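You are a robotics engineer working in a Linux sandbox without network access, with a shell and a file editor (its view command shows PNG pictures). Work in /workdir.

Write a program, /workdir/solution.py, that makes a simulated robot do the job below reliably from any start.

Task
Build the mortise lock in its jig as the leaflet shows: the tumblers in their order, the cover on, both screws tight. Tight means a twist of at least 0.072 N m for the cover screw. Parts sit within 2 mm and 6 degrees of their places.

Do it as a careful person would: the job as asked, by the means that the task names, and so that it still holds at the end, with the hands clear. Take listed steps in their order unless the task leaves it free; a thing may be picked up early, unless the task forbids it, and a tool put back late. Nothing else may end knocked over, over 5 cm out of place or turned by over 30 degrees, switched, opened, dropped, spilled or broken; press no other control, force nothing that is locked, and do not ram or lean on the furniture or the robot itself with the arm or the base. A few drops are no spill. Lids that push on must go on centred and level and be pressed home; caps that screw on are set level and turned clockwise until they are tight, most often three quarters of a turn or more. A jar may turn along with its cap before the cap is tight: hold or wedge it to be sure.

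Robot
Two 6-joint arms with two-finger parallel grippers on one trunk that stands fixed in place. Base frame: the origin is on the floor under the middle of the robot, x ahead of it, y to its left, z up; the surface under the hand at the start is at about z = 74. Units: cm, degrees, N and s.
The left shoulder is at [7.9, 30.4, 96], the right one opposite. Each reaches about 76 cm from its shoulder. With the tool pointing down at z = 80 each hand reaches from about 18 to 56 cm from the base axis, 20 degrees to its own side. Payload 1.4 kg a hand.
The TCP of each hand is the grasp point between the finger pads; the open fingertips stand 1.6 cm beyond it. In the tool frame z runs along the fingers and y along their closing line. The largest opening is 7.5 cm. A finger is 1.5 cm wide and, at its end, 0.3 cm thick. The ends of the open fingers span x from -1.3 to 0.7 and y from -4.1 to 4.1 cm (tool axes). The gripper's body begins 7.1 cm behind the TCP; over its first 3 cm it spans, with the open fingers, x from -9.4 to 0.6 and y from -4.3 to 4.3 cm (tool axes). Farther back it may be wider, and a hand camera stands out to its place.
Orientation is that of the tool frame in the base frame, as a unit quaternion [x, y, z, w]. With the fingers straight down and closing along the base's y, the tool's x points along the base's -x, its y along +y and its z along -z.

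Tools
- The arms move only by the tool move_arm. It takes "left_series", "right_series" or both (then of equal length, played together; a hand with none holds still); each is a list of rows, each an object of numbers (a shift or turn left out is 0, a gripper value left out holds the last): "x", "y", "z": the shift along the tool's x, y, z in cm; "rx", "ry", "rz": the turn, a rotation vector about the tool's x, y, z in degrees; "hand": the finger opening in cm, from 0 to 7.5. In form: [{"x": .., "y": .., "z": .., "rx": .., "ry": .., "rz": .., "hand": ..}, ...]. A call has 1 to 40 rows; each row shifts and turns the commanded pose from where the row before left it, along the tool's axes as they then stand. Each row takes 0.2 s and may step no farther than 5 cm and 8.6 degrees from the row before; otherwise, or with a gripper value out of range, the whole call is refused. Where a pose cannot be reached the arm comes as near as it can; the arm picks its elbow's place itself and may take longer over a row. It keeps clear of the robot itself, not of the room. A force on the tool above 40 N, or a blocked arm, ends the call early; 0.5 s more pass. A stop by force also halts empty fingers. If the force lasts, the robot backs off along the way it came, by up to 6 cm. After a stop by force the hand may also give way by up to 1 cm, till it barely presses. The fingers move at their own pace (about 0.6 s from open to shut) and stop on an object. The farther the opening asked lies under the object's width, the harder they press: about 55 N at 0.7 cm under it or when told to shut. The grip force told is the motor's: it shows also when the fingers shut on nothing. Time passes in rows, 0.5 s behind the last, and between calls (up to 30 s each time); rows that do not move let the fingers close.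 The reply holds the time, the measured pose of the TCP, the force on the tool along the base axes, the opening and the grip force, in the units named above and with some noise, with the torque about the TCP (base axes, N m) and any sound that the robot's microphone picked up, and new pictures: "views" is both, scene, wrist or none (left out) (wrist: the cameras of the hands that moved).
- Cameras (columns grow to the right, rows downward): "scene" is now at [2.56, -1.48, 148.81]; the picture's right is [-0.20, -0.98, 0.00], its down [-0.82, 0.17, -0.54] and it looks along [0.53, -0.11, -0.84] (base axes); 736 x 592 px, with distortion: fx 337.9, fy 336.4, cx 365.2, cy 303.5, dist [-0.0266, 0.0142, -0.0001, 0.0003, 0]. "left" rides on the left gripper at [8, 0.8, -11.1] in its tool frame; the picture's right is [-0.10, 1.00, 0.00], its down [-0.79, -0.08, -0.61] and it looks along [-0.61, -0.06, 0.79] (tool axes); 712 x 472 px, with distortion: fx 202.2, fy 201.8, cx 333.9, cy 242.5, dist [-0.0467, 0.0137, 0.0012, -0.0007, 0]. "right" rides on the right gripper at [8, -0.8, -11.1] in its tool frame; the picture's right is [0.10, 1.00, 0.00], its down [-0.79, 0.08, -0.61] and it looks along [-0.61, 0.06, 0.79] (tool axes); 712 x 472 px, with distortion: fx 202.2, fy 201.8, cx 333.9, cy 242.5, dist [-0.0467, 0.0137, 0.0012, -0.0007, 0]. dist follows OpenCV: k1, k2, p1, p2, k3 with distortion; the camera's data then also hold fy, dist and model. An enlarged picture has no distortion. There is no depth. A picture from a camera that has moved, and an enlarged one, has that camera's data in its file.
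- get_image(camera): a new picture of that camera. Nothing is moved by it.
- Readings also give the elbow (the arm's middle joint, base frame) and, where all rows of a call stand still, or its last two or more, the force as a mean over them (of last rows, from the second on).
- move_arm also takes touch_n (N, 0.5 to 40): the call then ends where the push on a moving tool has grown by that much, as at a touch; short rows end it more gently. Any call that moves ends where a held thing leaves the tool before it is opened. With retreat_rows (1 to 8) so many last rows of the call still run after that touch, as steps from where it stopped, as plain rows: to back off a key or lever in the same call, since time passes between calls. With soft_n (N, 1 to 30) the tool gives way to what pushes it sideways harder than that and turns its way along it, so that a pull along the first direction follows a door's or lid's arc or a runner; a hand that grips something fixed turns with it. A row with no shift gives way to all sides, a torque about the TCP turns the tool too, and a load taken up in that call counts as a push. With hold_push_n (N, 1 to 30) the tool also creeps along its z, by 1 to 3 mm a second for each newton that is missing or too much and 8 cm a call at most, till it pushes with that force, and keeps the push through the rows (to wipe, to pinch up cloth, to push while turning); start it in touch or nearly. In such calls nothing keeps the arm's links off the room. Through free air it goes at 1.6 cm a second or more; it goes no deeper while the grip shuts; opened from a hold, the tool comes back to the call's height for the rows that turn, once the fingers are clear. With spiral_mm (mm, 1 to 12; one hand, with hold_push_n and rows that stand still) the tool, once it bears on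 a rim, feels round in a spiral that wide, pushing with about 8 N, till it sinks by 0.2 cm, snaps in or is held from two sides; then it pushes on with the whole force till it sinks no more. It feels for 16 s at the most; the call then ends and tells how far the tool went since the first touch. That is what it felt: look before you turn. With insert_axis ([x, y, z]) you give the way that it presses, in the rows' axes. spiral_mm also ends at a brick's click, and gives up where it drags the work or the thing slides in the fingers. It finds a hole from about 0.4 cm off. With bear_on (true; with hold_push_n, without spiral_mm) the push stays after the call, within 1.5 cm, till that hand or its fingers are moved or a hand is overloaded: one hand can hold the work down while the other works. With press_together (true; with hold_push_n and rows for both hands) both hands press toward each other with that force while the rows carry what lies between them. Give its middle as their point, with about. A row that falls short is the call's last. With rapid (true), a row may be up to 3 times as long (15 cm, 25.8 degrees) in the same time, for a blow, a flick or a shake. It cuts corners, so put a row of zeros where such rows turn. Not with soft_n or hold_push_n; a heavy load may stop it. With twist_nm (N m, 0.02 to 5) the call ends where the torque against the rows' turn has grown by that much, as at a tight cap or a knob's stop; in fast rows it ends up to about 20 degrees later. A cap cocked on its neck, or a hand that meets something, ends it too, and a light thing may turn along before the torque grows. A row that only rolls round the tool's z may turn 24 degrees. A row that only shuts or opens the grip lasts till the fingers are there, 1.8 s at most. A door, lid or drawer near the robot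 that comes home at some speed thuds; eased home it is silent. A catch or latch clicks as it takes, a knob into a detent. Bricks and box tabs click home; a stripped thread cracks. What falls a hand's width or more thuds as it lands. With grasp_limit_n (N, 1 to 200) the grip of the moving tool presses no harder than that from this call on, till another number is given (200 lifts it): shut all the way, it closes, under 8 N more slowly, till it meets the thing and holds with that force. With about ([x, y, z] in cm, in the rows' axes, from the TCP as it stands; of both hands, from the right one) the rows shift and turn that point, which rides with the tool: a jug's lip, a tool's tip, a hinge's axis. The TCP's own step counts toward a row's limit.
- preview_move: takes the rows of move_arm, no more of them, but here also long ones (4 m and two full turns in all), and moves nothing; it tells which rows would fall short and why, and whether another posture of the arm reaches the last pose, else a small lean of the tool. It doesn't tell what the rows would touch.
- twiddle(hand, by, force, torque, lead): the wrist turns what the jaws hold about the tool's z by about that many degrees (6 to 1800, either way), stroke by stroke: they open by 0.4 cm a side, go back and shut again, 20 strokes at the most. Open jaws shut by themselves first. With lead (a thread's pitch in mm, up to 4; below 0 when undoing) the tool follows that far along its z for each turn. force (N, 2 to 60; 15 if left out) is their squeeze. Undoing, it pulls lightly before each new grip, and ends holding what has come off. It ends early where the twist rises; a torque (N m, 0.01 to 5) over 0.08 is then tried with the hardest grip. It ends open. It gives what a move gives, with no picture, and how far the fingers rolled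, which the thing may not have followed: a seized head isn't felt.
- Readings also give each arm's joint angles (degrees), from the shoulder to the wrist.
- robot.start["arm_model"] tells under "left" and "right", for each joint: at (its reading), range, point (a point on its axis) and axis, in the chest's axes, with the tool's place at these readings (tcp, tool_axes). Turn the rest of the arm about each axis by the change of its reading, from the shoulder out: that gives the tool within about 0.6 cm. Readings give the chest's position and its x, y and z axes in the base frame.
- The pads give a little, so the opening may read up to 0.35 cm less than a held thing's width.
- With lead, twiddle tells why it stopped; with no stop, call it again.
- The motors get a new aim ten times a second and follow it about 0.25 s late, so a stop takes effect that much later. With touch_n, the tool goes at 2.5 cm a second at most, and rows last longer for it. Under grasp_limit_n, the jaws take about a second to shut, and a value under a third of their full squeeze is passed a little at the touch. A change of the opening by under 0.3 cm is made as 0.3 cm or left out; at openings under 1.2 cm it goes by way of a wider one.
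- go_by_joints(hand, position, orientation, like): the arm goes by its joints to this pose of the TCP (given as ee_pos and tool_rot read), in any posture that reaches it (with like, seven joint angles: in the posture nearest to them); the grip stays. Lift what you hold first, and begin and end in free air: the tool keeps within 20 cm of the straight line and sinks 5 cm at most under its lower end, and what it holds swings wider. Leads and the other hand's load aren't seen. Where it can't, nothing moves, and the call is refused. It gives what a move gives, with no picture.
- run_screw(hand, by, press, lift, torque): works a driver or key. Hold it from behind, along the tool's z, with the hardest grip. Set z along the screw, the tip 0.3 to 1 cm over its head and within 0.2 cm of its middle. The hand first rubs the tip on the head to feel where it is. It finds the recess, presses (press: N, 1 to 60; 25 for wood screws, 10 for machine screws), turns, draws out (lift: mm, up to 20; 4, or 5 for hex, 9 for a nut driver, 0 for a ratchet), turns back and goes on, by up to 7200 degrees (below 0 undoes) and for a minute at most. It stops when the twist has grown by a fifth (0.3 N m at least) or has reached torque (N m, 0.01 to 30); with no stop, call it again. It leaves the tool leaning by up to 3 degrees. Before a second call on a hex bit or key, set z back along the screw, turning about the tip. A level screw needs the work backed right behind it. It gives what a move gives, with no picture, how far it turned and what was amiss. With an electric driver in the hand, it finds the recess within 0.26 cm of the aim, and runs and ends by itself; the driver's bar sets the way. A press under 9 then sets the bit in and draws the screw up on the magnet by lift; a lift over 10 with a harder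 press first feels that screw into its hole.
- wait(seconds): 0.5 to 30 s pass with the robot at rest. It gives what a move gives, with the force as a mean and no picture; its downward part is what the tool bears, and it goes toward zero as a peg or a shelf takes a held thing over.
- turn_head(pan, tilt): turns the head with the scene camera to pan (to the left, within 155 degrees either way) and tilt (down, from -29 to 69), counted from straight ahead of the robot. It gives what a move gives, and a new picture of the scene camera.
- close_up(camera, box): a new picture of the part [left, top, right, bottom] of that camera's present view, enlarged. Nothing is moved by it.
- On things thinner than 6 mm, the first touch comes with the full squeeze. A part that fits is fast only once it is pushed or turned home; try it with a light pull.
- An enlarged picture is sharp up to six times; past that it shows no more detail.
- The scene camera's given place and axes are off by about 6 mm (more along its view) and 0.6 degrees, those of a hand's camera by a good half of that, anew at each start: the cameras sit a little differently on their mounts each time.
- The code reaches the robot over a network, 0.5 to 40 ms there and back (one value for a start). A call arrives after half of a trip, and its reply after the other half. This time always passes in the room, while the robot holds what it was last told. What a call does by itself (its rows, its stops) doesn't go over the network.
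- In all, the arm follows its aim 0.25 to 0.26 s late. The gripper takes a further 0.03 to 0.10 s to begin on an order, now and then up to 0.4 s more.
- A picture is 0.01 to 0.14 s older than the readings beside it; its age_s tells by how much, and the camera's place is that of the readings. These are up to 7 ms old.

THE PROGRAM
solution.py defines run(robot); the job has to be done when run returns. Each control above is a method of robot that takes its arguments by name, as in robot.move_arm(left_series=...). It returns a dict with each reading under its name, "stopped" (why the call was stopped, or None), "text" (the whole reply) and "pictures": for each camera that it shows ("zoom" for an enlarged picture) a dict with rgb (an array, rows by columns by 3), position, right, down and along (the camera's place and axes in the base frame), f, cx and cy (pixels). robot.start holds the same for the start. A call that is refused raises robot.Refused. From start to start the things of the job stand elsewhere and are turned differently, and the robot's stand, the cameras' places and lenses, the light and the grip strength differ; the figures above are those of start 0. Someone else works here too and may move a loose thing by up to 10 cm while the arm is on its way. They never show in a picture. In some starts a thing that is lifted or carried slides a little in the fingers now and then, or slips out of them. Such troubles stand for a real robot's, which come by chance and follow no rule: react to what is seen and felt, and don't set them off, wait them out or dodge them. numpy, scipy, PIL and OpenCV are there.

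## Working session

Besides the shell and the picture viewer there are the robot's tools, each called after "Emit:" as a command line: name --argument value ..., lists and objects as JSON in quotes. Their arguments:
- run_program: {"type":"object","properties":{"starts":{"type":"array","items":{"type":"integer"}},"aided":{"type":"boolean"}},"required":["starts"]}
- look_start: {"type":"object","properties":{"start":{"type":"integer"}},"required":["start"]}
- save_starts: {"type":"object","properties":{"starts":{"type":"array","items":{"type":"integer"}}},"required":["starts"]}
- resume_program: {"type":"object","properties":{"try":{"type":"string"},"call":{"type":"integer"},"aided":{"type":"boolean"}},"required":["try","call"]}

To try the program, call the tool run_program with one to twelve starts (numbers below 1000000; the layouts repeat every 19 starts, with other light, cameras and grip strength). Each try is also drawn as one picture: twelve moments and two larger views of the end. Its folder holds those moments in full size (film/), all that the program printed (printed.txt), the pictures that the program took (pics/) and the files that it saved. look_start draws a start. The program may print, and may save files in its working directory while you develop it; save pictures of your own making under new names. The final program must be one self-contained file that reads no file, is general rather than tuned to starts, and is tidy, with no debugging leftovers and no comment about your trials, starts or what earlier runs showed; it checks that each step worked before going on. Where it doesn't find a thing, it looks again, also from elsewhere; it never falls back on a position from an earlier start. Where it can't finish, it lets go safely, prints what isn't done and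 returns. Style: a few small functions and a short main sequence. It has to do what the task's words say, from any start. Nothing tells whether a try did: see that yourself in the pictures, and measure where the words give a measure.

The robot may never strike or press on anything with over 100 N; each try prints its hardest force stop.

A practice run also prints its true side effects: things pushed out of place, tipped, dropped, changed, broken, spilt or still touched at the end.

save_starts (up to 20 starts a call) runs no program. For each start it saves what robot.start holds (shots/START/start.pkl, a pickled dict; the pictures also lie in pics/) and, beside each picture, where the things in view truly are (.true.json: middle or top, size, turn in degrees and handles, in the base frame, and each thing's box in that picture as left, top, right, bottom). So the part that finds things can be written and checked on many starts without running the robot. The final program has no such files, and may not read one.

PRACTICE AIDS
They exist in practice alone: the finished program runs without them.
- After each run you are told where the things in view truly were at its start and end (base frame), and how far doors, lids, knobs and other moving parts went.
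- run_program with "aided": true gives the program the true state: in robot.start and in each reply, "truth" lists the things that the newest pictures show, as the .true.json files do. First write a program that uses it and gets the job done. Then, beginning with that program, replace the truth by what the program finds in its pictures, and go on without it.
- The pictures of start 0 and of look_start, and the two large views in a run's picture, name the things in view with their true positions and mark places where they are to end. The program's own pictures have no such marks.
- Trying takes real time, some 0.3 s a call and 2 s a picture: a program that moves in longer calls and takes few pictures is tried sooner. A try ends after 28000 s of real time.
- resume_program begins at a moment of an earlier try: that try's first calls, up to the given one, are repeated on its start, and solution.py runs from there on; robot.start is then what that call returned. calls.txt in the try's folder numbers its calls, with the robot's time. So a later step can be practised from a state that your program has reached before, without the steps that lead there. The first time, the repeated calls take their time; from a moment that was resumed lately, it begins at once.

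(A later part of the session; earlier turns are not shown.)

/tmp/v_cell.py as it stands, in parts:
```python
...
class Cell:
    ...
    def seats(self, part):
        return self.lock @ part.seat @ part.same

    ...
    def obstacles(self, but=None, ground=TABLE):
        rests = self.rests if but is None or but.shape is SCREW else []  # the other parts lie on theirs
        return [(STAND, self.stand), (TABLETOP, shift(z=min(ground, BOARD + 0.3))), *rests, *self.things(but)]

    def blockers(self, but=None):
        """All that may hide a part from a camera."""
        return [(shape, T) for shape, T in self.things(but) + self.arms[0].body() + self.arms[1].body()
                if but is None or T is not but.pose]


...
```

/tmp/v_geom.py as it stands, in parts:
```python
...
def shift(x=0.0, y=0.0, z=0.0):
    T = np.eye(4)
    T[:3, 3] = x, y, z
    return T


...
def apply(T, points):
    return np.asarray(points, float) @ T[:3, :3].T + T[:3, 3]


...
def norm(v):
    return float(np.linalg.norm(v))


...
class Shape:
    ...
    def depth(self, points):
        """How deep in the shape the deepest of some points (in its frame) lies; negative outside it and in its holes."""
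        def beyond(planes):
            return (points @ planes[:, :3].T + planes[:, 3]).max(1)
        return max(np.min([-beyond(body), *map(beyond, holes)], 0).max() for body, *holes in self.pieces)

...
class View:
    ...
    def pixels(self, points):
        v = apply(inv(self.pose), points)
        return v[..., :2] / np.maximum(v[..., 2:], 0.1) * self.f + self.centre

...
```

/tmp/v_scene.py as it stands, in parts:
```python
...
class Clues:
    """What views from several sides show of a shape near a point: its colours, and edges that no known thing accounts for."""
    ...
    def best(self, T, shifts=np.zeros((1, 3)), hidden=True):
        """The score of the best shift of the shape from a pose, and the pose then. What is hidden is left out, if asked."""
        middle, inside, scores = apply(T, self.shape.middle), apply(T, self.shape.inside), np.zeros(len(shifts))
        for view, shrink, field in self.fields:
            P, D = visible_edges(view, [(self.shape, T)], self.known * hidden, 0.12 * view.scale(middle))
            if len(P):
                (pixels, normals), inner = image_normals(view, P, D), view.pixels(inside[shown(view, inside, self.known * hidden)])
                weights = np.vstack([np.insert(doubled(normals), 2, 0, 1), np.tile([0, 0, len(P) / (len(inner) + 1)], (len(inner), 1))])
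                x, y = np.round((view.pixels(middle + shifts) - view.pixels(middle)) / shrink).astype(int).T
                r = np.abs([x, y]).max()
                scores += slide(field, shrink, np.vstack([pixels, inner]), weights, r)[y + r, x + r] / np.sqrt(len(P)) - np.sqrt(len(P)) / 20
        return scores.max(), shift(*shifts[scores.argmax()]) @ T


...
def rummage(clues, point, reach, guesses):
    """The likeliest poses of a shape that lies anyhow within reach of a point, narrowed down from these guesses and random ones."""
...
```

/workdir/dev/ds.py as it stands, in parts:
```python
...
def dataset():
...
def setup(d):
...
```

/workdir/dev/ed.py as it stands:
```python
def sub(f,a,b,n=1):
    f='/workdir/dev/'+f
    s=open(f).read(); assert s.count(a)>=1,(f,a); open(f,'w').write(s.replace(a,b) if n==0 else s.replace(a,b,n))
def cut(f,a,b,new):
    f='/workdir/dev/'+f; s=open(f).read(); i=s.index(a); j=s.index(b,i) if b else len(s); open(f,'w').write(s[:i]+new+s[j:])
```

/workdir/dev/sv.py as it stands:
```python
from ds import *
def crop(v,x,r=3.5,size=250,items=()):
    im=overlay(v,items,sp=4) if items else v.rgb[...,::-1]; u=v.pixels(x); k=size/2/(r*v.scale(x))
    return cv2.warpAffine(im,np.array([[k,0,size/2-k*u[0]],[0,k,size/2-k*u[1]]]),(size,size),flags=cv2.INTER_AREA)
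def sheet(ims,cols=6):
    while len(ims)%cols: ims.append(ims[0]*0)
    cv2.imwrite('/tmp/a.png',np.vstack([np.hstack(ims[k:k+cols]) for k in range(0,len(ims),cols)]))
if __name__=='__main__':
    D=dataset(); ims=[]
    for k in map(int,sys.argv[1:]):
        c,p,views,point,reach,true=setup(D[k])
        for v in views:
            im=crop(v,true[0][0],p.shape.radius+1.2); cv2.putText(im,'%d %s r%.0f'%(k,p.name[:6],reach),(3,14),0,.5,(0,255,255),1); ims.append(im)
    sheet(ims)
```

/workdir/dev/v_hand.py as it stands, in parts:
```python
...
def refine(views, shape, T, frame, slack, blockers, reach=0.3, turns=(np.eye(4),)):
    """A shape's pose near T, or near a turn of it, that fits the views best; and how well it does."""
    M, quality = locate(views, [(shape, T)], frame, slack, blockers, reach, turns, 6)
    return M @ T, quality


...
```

View /tmp/a.png

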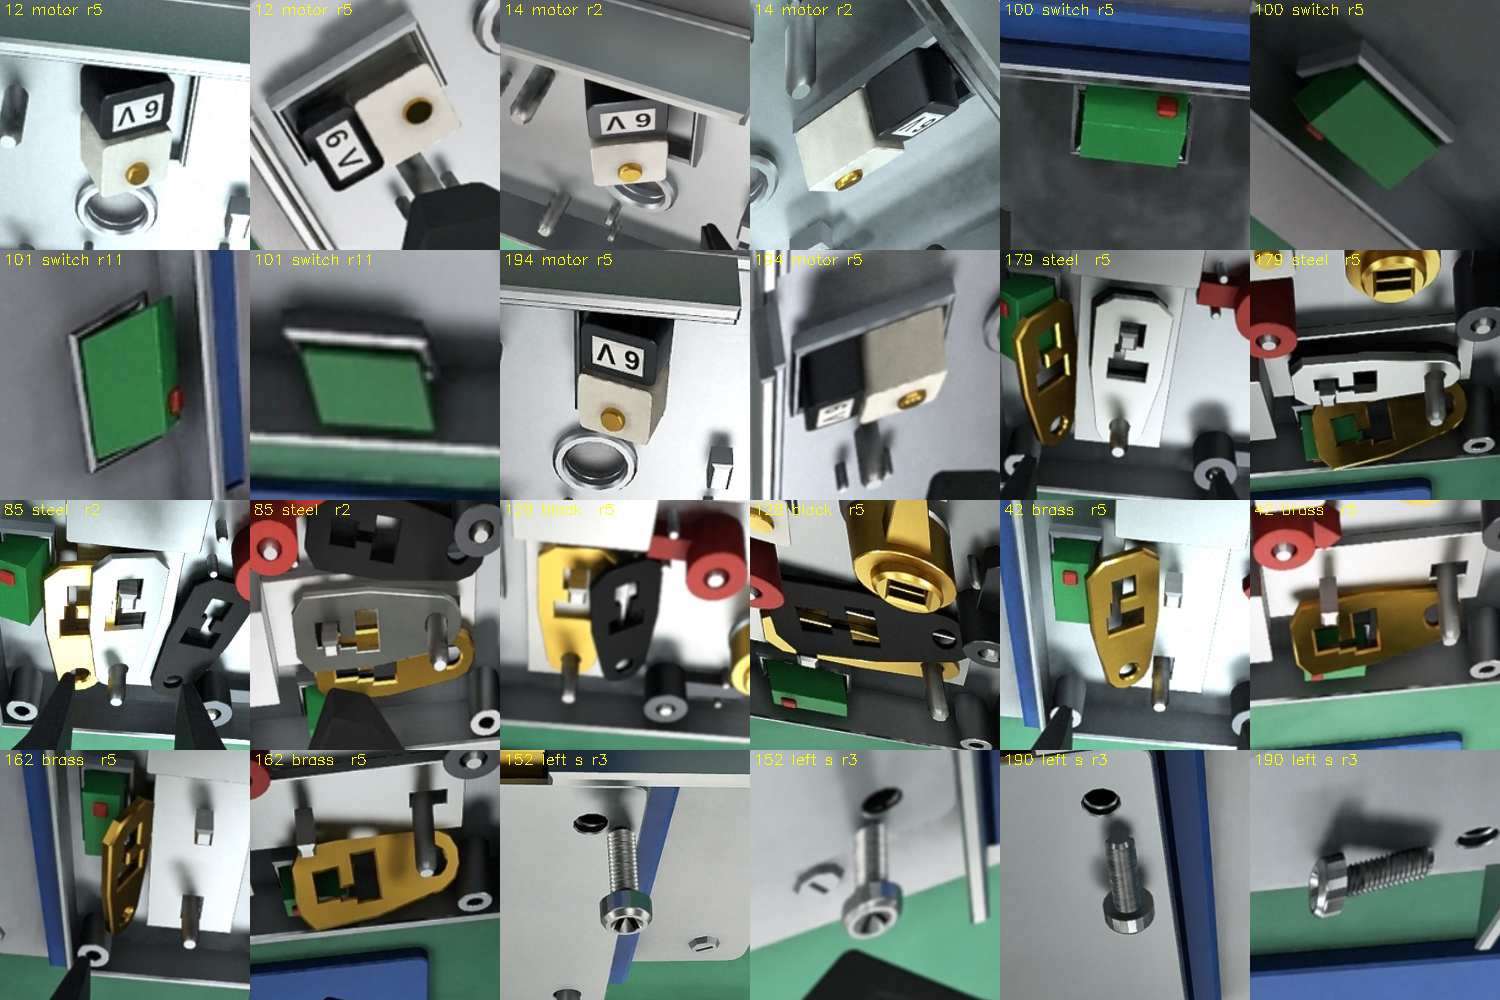

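```bash
cd /workdir/dev; cat > /tmp/e1.py <<'E'
from ed import *
sub('v_scene.py','''                x, y = np.round((view.pixels(middle + shifts) - view.pixels(middle)) / shrink).astype(int).T
                r = np.abs([x, y]).max()
''','''                x, y = np.round((view.pixels(middle + shifts) - view.pixels(middle)).clip(-450, 450) / shrink).astype(int).T
                r = np.abs([x, y]).max()
''')
E
PYTHONPATH=$PYTHONPATH:. python3 /tmp/e1.py
cat > t65.py <<'E'
from sv import *
def over(items,shape,T): return max(max(o.depth(apply(inv(U)@T,np.vstack([shape.skin,shape.inside]))),shape.depth(apply(inv(T)@U,o.skin))) for o,U in items)
D=dataset(); K=[int(x) for x in sys.argv[2:]][int(sys.argv[1])::2]; out={}
for k in K:
    c,p,views,point,reach,true=setup(D[k]); known=c.blockers(but=p); t0=time.time()
    cl=Clues(views,p.shape,point,known); G=rummage(cl,point,reach,[c.seats(p)[0],*[p.pose]*(p.pose is not None)])
    fits=[refine(views,p.shape,T,shift(*apply(T,p.shape.middle)),(0.2,0.2,0.2,4,4,4),known,0.1) for T in G]
    print(k,p.name[:6],'r%.0f t%.0f %.0fs'%(reach,true[0][2],time.time()-t0),*['| e%.1f t%.0f %.1f>%.1f q%.2f ov%.2f'%(norm(apply(T,p.shape.middle)-true[0][0]),np.degrees(np.arccos(T[2,2])),cl.best(g)[0],cl.best(T)[0],q,over(c.obstacles(p),p.shape,T)) for g,(T,q) in zip(G,fits)],flush=True)
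E
cat > p2 <<'E'
#!/bin/bash
export OMP_NUM_THREADS=1 OPENBLAS_NUM_THREADS=1; f=$1; shift
(timeout 570 python3 $f 0 "$@" > /tmp/o0 2>&1 & timeout 570 python3 $f 1 "$@" > /tmp/o1 2>&1; wait); cat /tmp/o0 /tmp/o1 | sort -n
E
chmod +x p2; ./p2 t65.py 12 14 17 100 101 194 195 179 180 85 128 130 42 56 162 164 152 190 86 49 62 143
```

```text
12 motor r5 t28 14s | e0.1 t29 11.4>11.2 q0.82 ov-0.00 | e4.0 t44 10.7>5.1 q0.45 ov0.37 | e0.1 t28 11.1>11.2 q0.84 ov-0.00
14 motor r2 t28 11s | e2.3 t143 9.6>7.6 q0.35 ov-0.28 | e2.4 t143 8.4>4.8 q0.40 ov-0.33 | e1.4 t40 8.1>6.8 q0.46 ov-0.02
17 motor r2 t28 10s | e2.8 t27 8.9>7.2 q0.41 ov-0.76 | e0.4 t27 8.1>5.4 q0.55 ov0.08 | e1.4 t41 7.9>1.8 q0.46 ov0.45
42 brass  r5 t151 16s | e0.1 t152 14.5>14.7 q0.88 ov-0.11 | e0.1 t28 13.0>13.7 q0.86 ov-0.12 | e2.0 t34 5.5>5.1 q0.74 ov0.74
49 brass  r2 t170 10s | e1.8 t168 9.3>6.0 q0.64 ov0.06 | e1.2 t13 9.3>4.2 q0.56 ov0.49 | e0.7 t173 7.9>5.5 q0.58 ov0.10
56 brass  r11 t165 31s | e6.2 t157 8.2>9.1 q0.83 ov-1.83 | e6.4 t27 5.3>5.6 q0.75 ov-1.69 | e6.7 t157 8.4>9.2 q0.90 ov-1.76
62 black  r2 t0 10s | e0.6 t30 9.7>7.4 q0.60 ov0.39 | e0.8 t30 9.9>8.9 q0.65 ov0.39 | e0.9 t150 9.0>8.0 q0.56 ov0.34
85 steel  r2 t14 10s | e0.1 t15 13.9>13.0 q0.84 ov0.23 | e1.0 t135 9.8>8.1 q0.58 ov0.33 | e1.6 t49 8.3>5.6 q0.63 ov1.49
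86 right  r5 t0 19s | e1.5 t129 2.0>1.7 q0.40 ov0.16 | e1.2 t122 2.4>-0.5 q0.45 ov0.18
100 switch r5 t52 16s | e0.3 t156 1.6>-0.1 q0.65 ov-0.00 | e0.1 t130 1.4>1.2 q0.85 ov-0.00 | e0.2 t130 1.3>1.1 q0.85 ov-0.00
101 switch r11 t52 29s | e0.2 t41 2.2>1.1 q0.79 ov0.05 | e0.2 t64 1.9>1.0 q0.82 ov0.12 | e2.0 t90 1.5>0.5 q0.66 ov-0.56
128 black  r5 t25 19s | e0.1 t25 11.9>12.6 q0.85 ov-0.02 | e0.1 t155 11.7>12.3 q0.84 ov-0.02 | e0.7 t160 9.6>7.9 q0.76 ov0.25
130 black  r11 t25 34s | e12.9 t137 18.7>14.3 q0.79 ov-0.00 | e13.4 t137 13.6>11.6 q0.82 ov-0.01 | e0.8 t154 10.4>10.1 q0.90 ov0.39
143 steel  r11 t165 34s | e11.8 t42 19.8>16.3 q0.80 ov0.00 | e11.0 t43 18.9>16.0 q0.79 ov-0.00 | e10.9 t138 20.0>15.7 q0.79 ov-0.00
152 left s r3 t0 9s | e0.1 t2 4.5>3.4 q0.84 ov-0.03 | e0.1 t2 4.3>3.6 q0.84 ov-0.03 | e0.1 t2 4.3>3.5 q0.84 ov-0.03
162 brass  r5 t119 16s | e0.2 t117 13.6>13.4 q0.84 ov-0.01 | e0.2 t62 11.3>12.6 q0.83 ov-0.00 | e0.2 t118 10.0>12.9 q0.84 ov0.00
164 brass  r11 t119 34s | e9.0 t140 9.5>-5.7 q0.89 ov-2.58 | e9.2 t39 9.8>-5.8 q0.86 ov-2.60 | e9.5 t39 9.6>-5.9 q0.88 ov-2.69
179 steel  r5 t0 16s | e3.1 t30 14.3>12.7 q0.49 ov0.39 | e2.5 t30 12.6>13.0 q0.49 ov0.39 | e2.1 t150 9.7>9.6 q0.50 ov0.39
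180 steel  r11 t0 35s | e10.7 t166 18.4>14.2 q0.81 ov-0.36 | e10.9 t162 17.4>10.4 q0.70 ov-0.06 | e10.9 t166 16.8>4.2 q0.66 ov-0.11
190 left s r3 t80 8s | e0.6 t112 1.1>2.0 q0.67 ov-0.00 | e0.6 t116 3.0>2.7 q0.75 ov-0.00 | e0.7 t114 2.1>1.9 q0.65 ov-0.00
194 motor r5 t18 16s | e6.2 t44 12.0>8.5 q0.42 ov1.12 | e6.4 t42 10.3>11.0 q0.56 ov1.17 | e6.8 t41 7.4>9.9 q0.56 ov1.44
195 motor r11 t18 33s | e5.9 t146 10.2>5.0 q0.53 ov-0.02 | e5.2 t40 9.0>3.6 q0.30 ov0.39 | e5.8 t147 8.6>3.6 q0.33 ov0.12
```

```bash
cd /workdir/dev; wc -l v_*.py; cat m; ls
```

```text
   216 v_arm.py
    37 v_case.py
   193 v_cell.py
    74 v_chain.py
   191 v_drive.py
   421 v_geom.py
   468 v_hand.py
   124 v_job.py
   126 v_kit.py
    70 v_parts.py
   224 v_scene.py
  2144 total
#!/bin/bash
cd /workdir/dev; python3 mk.py v_geom v_case v_parts v_chain v_arm v_scene v_kit v_cell v_hand v_drive v_job "$@"
alld.py
an1.py
ba0.pkl
ba0.py
bak48
bak54
bak67
bak69
base0.py
cal.py
cal7.pkl
case.pkl
case2.pkl
case2.py
case_fit.py
dr.py
driver.pkl
driver.py
ds.py
ed.py
finger.pkl
finger.py
k10.pkl
kin0.py
lg
m
mk.py
p2
parts.pkl
parts.py
rect.py
refine.py
seq.sh
sheet.py
show.py
sv.py
t1.py
t10.py
t11.py
t12.py
t13.py
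t14.py
t15.py
t16.py
t2.py
t20.py
t21.py
t22.py
t23.py
t24.py
t25.py
t26.py
t3.py
t4.py
t40.py
t41.py
t42.py
t43.py
t43v.py
t44.py
t45.py
t46.py
t47.py
t48.py
t49.py
t5.py
t50.py
t51.py
t51f.py
t52.py
t53.py
t53f.py
t54.py
t55.py
t56.py
t57.py
t58.py
t59.py
t6.py
t60.py
t61.py
t62.py
t63.py
t64.py
t65.py
t7.py
t8.py
t9.py
t_a.py
t_arm.py
t_col.py
t_det.py
tools.py
v_arm.py
v_case.py
v_cell.py
v_chain.py
v_drive.py
v_geom.py
v_hand.py
v_job.py
v_kit.py
v_parts.py
v_scene.py
x11.py
x13.py
x14.py
x16.py
x17.py
x18.py
x22.py
x23.py
x25.py
x26.py
x27.py
x28.py
x29.py
x30.py
x31.py
x32.py
x33.py
x34.py
x35.py
x36.py
x37.py
x38.py
x39.py
x40.py
x_log.py
x_log2.py
x_prof.py
```

```bash
cd /workdir/dev; cat v_scene.py
```

```text
# ---------------------------------------------------------------- finding things

BENCH = 14, 102, -80, 66  # the stretch of x and y that the head searches
FLAT = 1, 1, 0.3, 3, 3, 10  # how loosely a thing that lies on the bench is fitted
SURE, LIKELY = 1.4, 1.0  # scores of a find


def overhead(views, x0, x1, y0, y1, scale=14):
    """Views from one spot, redrawn as one picture that looks straight down on a stretch of the table."""
    eye = views[0].pose[:3, 3]
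    size = int((y1 - y0) * scale), int((x1 - x0) * scale)
    rgb, f, centre = np.zeros((*size[::-1], 3), np.uint8), scale * (eye[2] - TABLE), scale * np.array([y1 - eye[1], x1 - eye[0]])
    pose = shift(*eye) @ turn(z=90) @ DOWN
    for view in views:
        H = lens_matrix(view.f, view.centre) @ (inv(view.pose) @ pose)[:3, :3] @ inv(lens_matrix(f, centre))
        layer = cv2.warpPerspective(cv2.cvtColor(view.rgb, cv2.COLOR_RGB2RGBA), H, size, flags=cv2.INTER_LINEAR | cv2.WARP_INVERSE_MAP)
        inside, layer = layer[..., 3] == 255, layer[..., :3]
        shared = inside & rgb.any(2)
        rgb[inside] = (layer[inside] * (rgb[shared].sum() + 1.0) / (layer[shared].sum() + 1.0)).clip(0, 255)
    return View(dict(rgb=rgb, f=f, cx=centre[0], cy=centre[1]), pose)


def lens_matrix(f, centre):
    return np.array([[f, 0, centre[0]], [0, f, centre[1]], [0, 0, 1]])


def survey(robot):
    """The whole bench as the head sees it, put together from enlarged pictures."""
    lens = robot.turn_head(pan=-7, tilt=60)['pictures']['scene']
    size = np.array(lens['rgb'].shape[1::-1])
    tile = (size / 3.85).astype(int)
    columns = np.linspace(0, size[0] - tile[0], 4)
    rows = (lens['cy'] - 0.38 * lens['f'] + (tile[1] - 8) * np.arange(-1, 2)).clip(0)
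    corners = [*product(columns[1:3], rows[:1]), *[(x, y) for y in rows[1:] for x in columns[[1, 2, 0, 3]]]]
    pictures = [robot.close_up(camera='scene', box=[int(v) for v in np.r_[c, c + tile]])['pictures']['zoom'] for c in corners]
    return overhead([View(p) for p in pictures], *BENCH)


def paint(view, shape, T, origin=(0, 0), size=None):
    """A patch of the view in which each piece of a placed shape bears its number from 1, its holes 255."""
    labels = np.zeros(tuple(view.size if size is None else size)[::-1], np.uint8)
    for k, clouds in sorted(enumerate(shape.clouds), key=lambda piece: (piece[1][0] @ T[2, :3]).max()):
        for hole, cloud in enumerate(clouds):
            outline = cv2.convexHull(np.round((view.pixels(apply(T, cloud)) - origin) * 8).clip(-1e6, 1e6).astype(np.int32))
            cv2.fillConvexPoly(labels, outline, 255 if hole else k + 1, shift=3)
    return labels


def stencil(view, shape, T, shrink):
    """Where each of a placed shape's colours should show, and the ground around it, as weights over a patch."""
    pixels, rim = view.pixels(apply(T, shape.corners)), int(0.3 * view.scale(T[:3, 3])) + 1
    origin = (pixels.min(0).clip(-view.size) - rim) // shrink * shrink
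    size = ((pixels.max(0).clip(0, 2 * view.size) + rim - origin) // shrink + 1).clip(1).astype(int)
    labels = paint(view, shape, T, origin, size * shrink)
    areas = {name: np.isin(labels, [k + 1 for k, c in enumerate(shape.colours) if c == name]) for name in set(shape.colours)}
    total = sum(np.sqrt(area.sum()) for area in areas.values())
    weights = {name: area / (np.sqrt(area.sum()) * total + 1e-6) for name, area in areas.items()}
    ring = (cv2.dilate(labels, np.ones((2 * rim + 1,) * 2)) > 0) & (labels == 0)
    weights['ground'] = 0.7 * ring / (ring.sum() + 1)
    return origin // shrink, {name: shrunk(w, shrink) * shrink ** 2 for name, w in weights.items()}


def shrunk(image, shrink):
    return cv2.resize(image.astype(np.float32), None, fx=1 / shrink, fy=1 / shrink, interpolation=cv2.INTER_AREA)


def colour_match(view, masks, shape, T, reach=0.0, shrink=1):
    """The best level shift, within reach cm, of a placed shape over the (shrunk) masks of a view, and its score."""
    origin, weights = stencil(view, shape, T, shrink)
    r, total = int(reach * view.scale(T[:3, 3]) / shrink), -0.7
    for name, w in weights.items():
        patch = cv2.warpAffine(masks[name], np.c_[np.eye(2), r - origin], np.add(w.shape[::-1], 2 * r), flags=cv2.INTER_NEAREST)
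        total = total + cv2.matchTemplate(patch, w, cv2.TM_CCORR)
    _, score, _, at = cv2.minMaxLoc(total)
    middle = apply(T, shape.middle)
    return score, shift(*view.on_level(view.pixels(middle) + (np.array(at) - r) * shrink, middle[2]) - middle) @ T


def turned(attitude=np.eye(4), most=180, step=12):
    return [turn(z=yaw) @ attitude for yaw in range(-most, most, step)]


def lying(shape, attitude, x, y, level):
    """The pose of a shape that rests on a level in that attitude, with its middle at x, y."""
    points = apply(attitude, np.vstack([shape.corners, shape.middle]))
    return shift(x - points[-1, 0], y - points[-1, 1], level - points[:-1, 2].min()) @ attitude


def scan(top, masks, shape, attitudes, level, count=6):
    """The likeliest poses of a shape in an overhead view, by its colours alone."""
    shrink = int(np.clip(shape.radius / 1.2, 2, 7))
    masks = {name: shrunk(masks[name], shrink) for name in {*shape.colours, 'ground'}}
    clues = cv2.blur(masks[shape.colours[0]], (4, 4)) > 0.6
    spots = top.on_level(np.argwhere(clues)[:, ::-1] * shrink, level + shape.middle[2])[:, :2]
    cell = (top.pose[2, 3] - TABLE) / 3
    cells, found = np.round(spots / cell), []
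    for key in np.unique(cells, axis=0):
        low, high = (f(spots[(cells == key).all(1)], 0) for f in (np.min, np.max))
        reach = (high - low).max() / 2 + shape.radius * 0.7
        found += [colour_match(top, masks, shape, lying(shape, attitude, *(low + high) / 2, level), reach, shrink)
                  for attitude in attitudes]
    return [max((colour_match(top, masks, shape, around(shape, T, turn(z=a)), 0.2 + shape.radius / 5, shrink) for a in range(-6, 7, 3)),
                key=lambda f: f[0]) for T in leaders(shape, found, count, 1.5, 30)]


def leaders(shape, found, count, distance, angle):
    """The best few of some scored poses, no two of them alike."""
    best = []
    for _, T in sorted(found, key=lambda f: -f[0]):
        if len(best) < count and not any(alike(shape, T, U, distance, angle) for U in best):
            best.append(T)
    return best


def around(shape, T, rotation):
    """A placed shape's pose after a turn about its middle."""
    middle = apply(T, shape.middle)
    return shift(*middle) @ rotation @ shift(*-middle) @ T


def alike(shape, T, U, distance, angle):
    return norm(apply(T, shape.middle) - apply(U, shape.middle)) < distance and norm(rotvec(inv(T) @ U)) < angle


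def on_table(top):
    """The colour masks of an overhead view, without what lies beyond the mat."""
    mat = cv2.morphologyEx(top.colours['mat'].astype(np.uint8), cv2.MORPH_OPEN, np.ones((9, 9)))
    outline = cv2.convexHull(max(cv2.findContours(mat, cv2.RETR_EXTERNAL, cv2.CHAIN_APPROX_SIMPLE)[0], key=cv2.contourArea))
    inside = cv2.erode(cv2.fillConvexPoly(np.zeros_like(mat), outline, 1), np.ones((9, 9))) > 0
    return {name: mask & inside for name, mask in top.colours.items()}


def without(top, masks, items, rim=2):
    """The masks with placed shapes counted as ground."""
    covered = np.any([paint(top, shape, T) for shape, T in items] + [masks['ground'] & False], 0)
    covered = cv2.dilate(covered.astype(np.uint8), np.ones((2 * rim + 1,) * 2)) > 0
    return {name: mask | covered if name == 'ground' else mask & ~covered for name, mask in masks.items()}


def detect(top, masks, shape, attitudes, level, slack):
    """Poses of a shape in an overhead view, best first, each with a score up to 2 from its colours and edges."""
    found = []
    for score, T in scan(top, masks, shape, attitudes, level):
        if score > 0.1:
            M, quality = fit([top], [(shape, T)], shift(*apply(T, shape.middle)), slack, 2 + shape.radius / 2)
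            found.append((score + quality, M @ T))
    return sorted(found, key=lambda f: -f[0])


def sightings(top, masks, part, level, all_ways):
    """Like detect, for a part that stands upright or lies in any way; where it was sought in vain, it comes later."""
    found = [f for base in part.bases[:None if all_ways else 1]
             for f in detect(top, masks, part.looks, turned(standing_on(base)), level, FLAT)]
    return sorted(found, key=lambda f: 0.3 * sum(alike(part.shape, f[1], T, 1.5, 181) for T in part.decoys) - f[0])


def white_rests(top, masks):
    """The white rails, rings and blocks that parts are stored on, as placed shapes. A screw's glint is smaller or ragged."""
    white, rests = cv2.morphologyEx(masks['white'].astype(np.uint8), cv2.MORPH_OPEN, np.ones((3, 3))), []
    for outline in cv2.findContours(white, cv2.RETR_EXTERNAL, cv2.CHAIN_APPROX_SIMPLE)[0]:
        frame = cv2.minAreaRect(outline)
        if cv2.contourArea(outline) > np.clip(0.68 * np.prod(frame[1]), 65, 150):
            rests.append((Shape(plate(top.on_level(cv2.boxPoints(frame), BOARD + 0.7)[:, :2], BOARD, BOARD + 1.1)), np.eye(4)))
    return rests


def own_colour(view, shape, point):
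    """What each pixel says for or against a shape by its colours, glints aside. The spring is told by its fine texture."""
    kernel = cv2.getStructuringElement(cv2.MORPH_ELLIPSE, (2 * int(0.15 * view.scale(point)) + 1,) * 2)
    if shape is SPRING:
        light = np.log(cv2.GaussianBlur(view.rgb.max(2).astype(np.float32), (0, 0), 0.7) + 8)
        texture = cv2.morphologyEx(light, cv2.MORPH_CLOSE, kernel) - cv2.morphologyEx(light, cv2.MORPH_OPEN, kernel)
        return 1.2 * cv2.morphologyEx(texture, cv2.MORPH_OPEN, kernel).clip(0, 0.5) - 0.3
    mask = np.any([view.colours[name] for name in set(shape.colours)], 0).astype(np.float32)
    return 0.4 * cv2.morphologyEx(mask, cv2.MORPH_CLOSE, kernel) - 0.38


class Clues:
    """What views from several sides show of a shape near a point: its colours, and edges that no known thing accounts for."""

    def __init__(self, views, shape, point, known):
        self.shape, self.known, self.fields = shape, known, []
        for view in views:
            shrink = int(np.clip(round(view.scale(point) / 12), 2, 6))
            old = np.zeros(view.rgb.shape[:2], np.float32)
            old[tuple(view.pixels(visible_edges(view, known, (), 2)[0]).astype(int).T[::-1])] = 1
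            fresh = (1 - 2.2 * cv2.GaussianBlur(np.float32(shrunk(old, shrink) > 0), (0, 0), 0.9)).clip(0)
            field = np.dstack([edge_field(view, shrink) * fresh[..., None], shrunk(own_colour(view, shape, point), shrink)])
            self.fields.append((view, shrink, field))

    def best(self, T, shifts=np.zeros((1, 3)), hidden=True):
        """The score of the best shift of the shape from a pose, and the pose then. What is hidden is left out, if asked."""
        middle, inside, scores = apply(T, self.shape.middle), apply(T, self.shape.inside), np.zeros(len(shifts))
        for view, shrink, field in self.fields:
            P, D = visible_edges(view, [(self.shape, T)], self.known * hidden, 0.12 * view.scale(middle))
            if len(P):
                (pixels, normals), inner = image_normals(view, P, D), view.pixels(inside[shown(view, inside, self.known * hidden)])
                weights = np.vstack([np.insert(doubled(normals), 2, 0, 1), np.tile([0, 0, len(P) / (len(inner) + 1)], (len(inner), 1))])
                x, y = np.round((view.pixels(middle + shifts) - view.pixels(middle)).clip(-450, 450) / shrink).astype(int).T
                r = np.abs([x, y]).max()
                scores += slide(field, shrink, np.vstack([pixels, inner]), weights, r)[y + r, x + r] / np.sqrt(len(P)) - np.sqrt(len(P)) / 20
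        return scores.max(), shift(*shifts[scores.argmax()]) @ T


def cloud_of_shifts(reach, step, heights):
    across = np.arange(-reach, reach + step / 2, step)
    return np.array(list(product(across, across, heights)))


def rummage(clues, point, reach, guesses):
    """The likeliest poses of a shape that lies anyhow within reach of a point, narrowed down from these guesses and random ones."""
    shape, rng, attitudes = clues.shape, np.random.default_rng(0), np.tile(np.eye(4), (20000, 1, 1))
    attitudes[:, :3, :3] = Rotation.random(len(attitudes), 0).as_matrix()
    heights = np.ptp(attitudes[:, 2, :3] @ shape.corners.T, axis=1)
    shifts = cloud_of_shifts(reach, max(0.15, reach / 45), np.arange(-1.8, 1.9, 0.3))
    found = [clues.best(shift(*point) @ A @ shift(*-shape.middle), shifts, False) for A in attitudes[heights < heights.min() + 1.8][:500]]
    shifts = cloud_of_shifts(0.4, 0.08, np.arange(-0.4, 0.41, 0.08))
    for count, spread in (14, 14), (7, 9), (4, 6), (3, 3.5):
        found = [clues.best(around(shape, T, turn(*rng.normal(0, spread / shape.radius ** 0.5, 3) * (k > 0))), shifts, count < 5)
                 for T, k in product(leaders(shape, found, count, 0.7, 20) + guesses, range(16))]
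        guesses = []
    return leaders(shape, found, 3, 0.7, 20)
```

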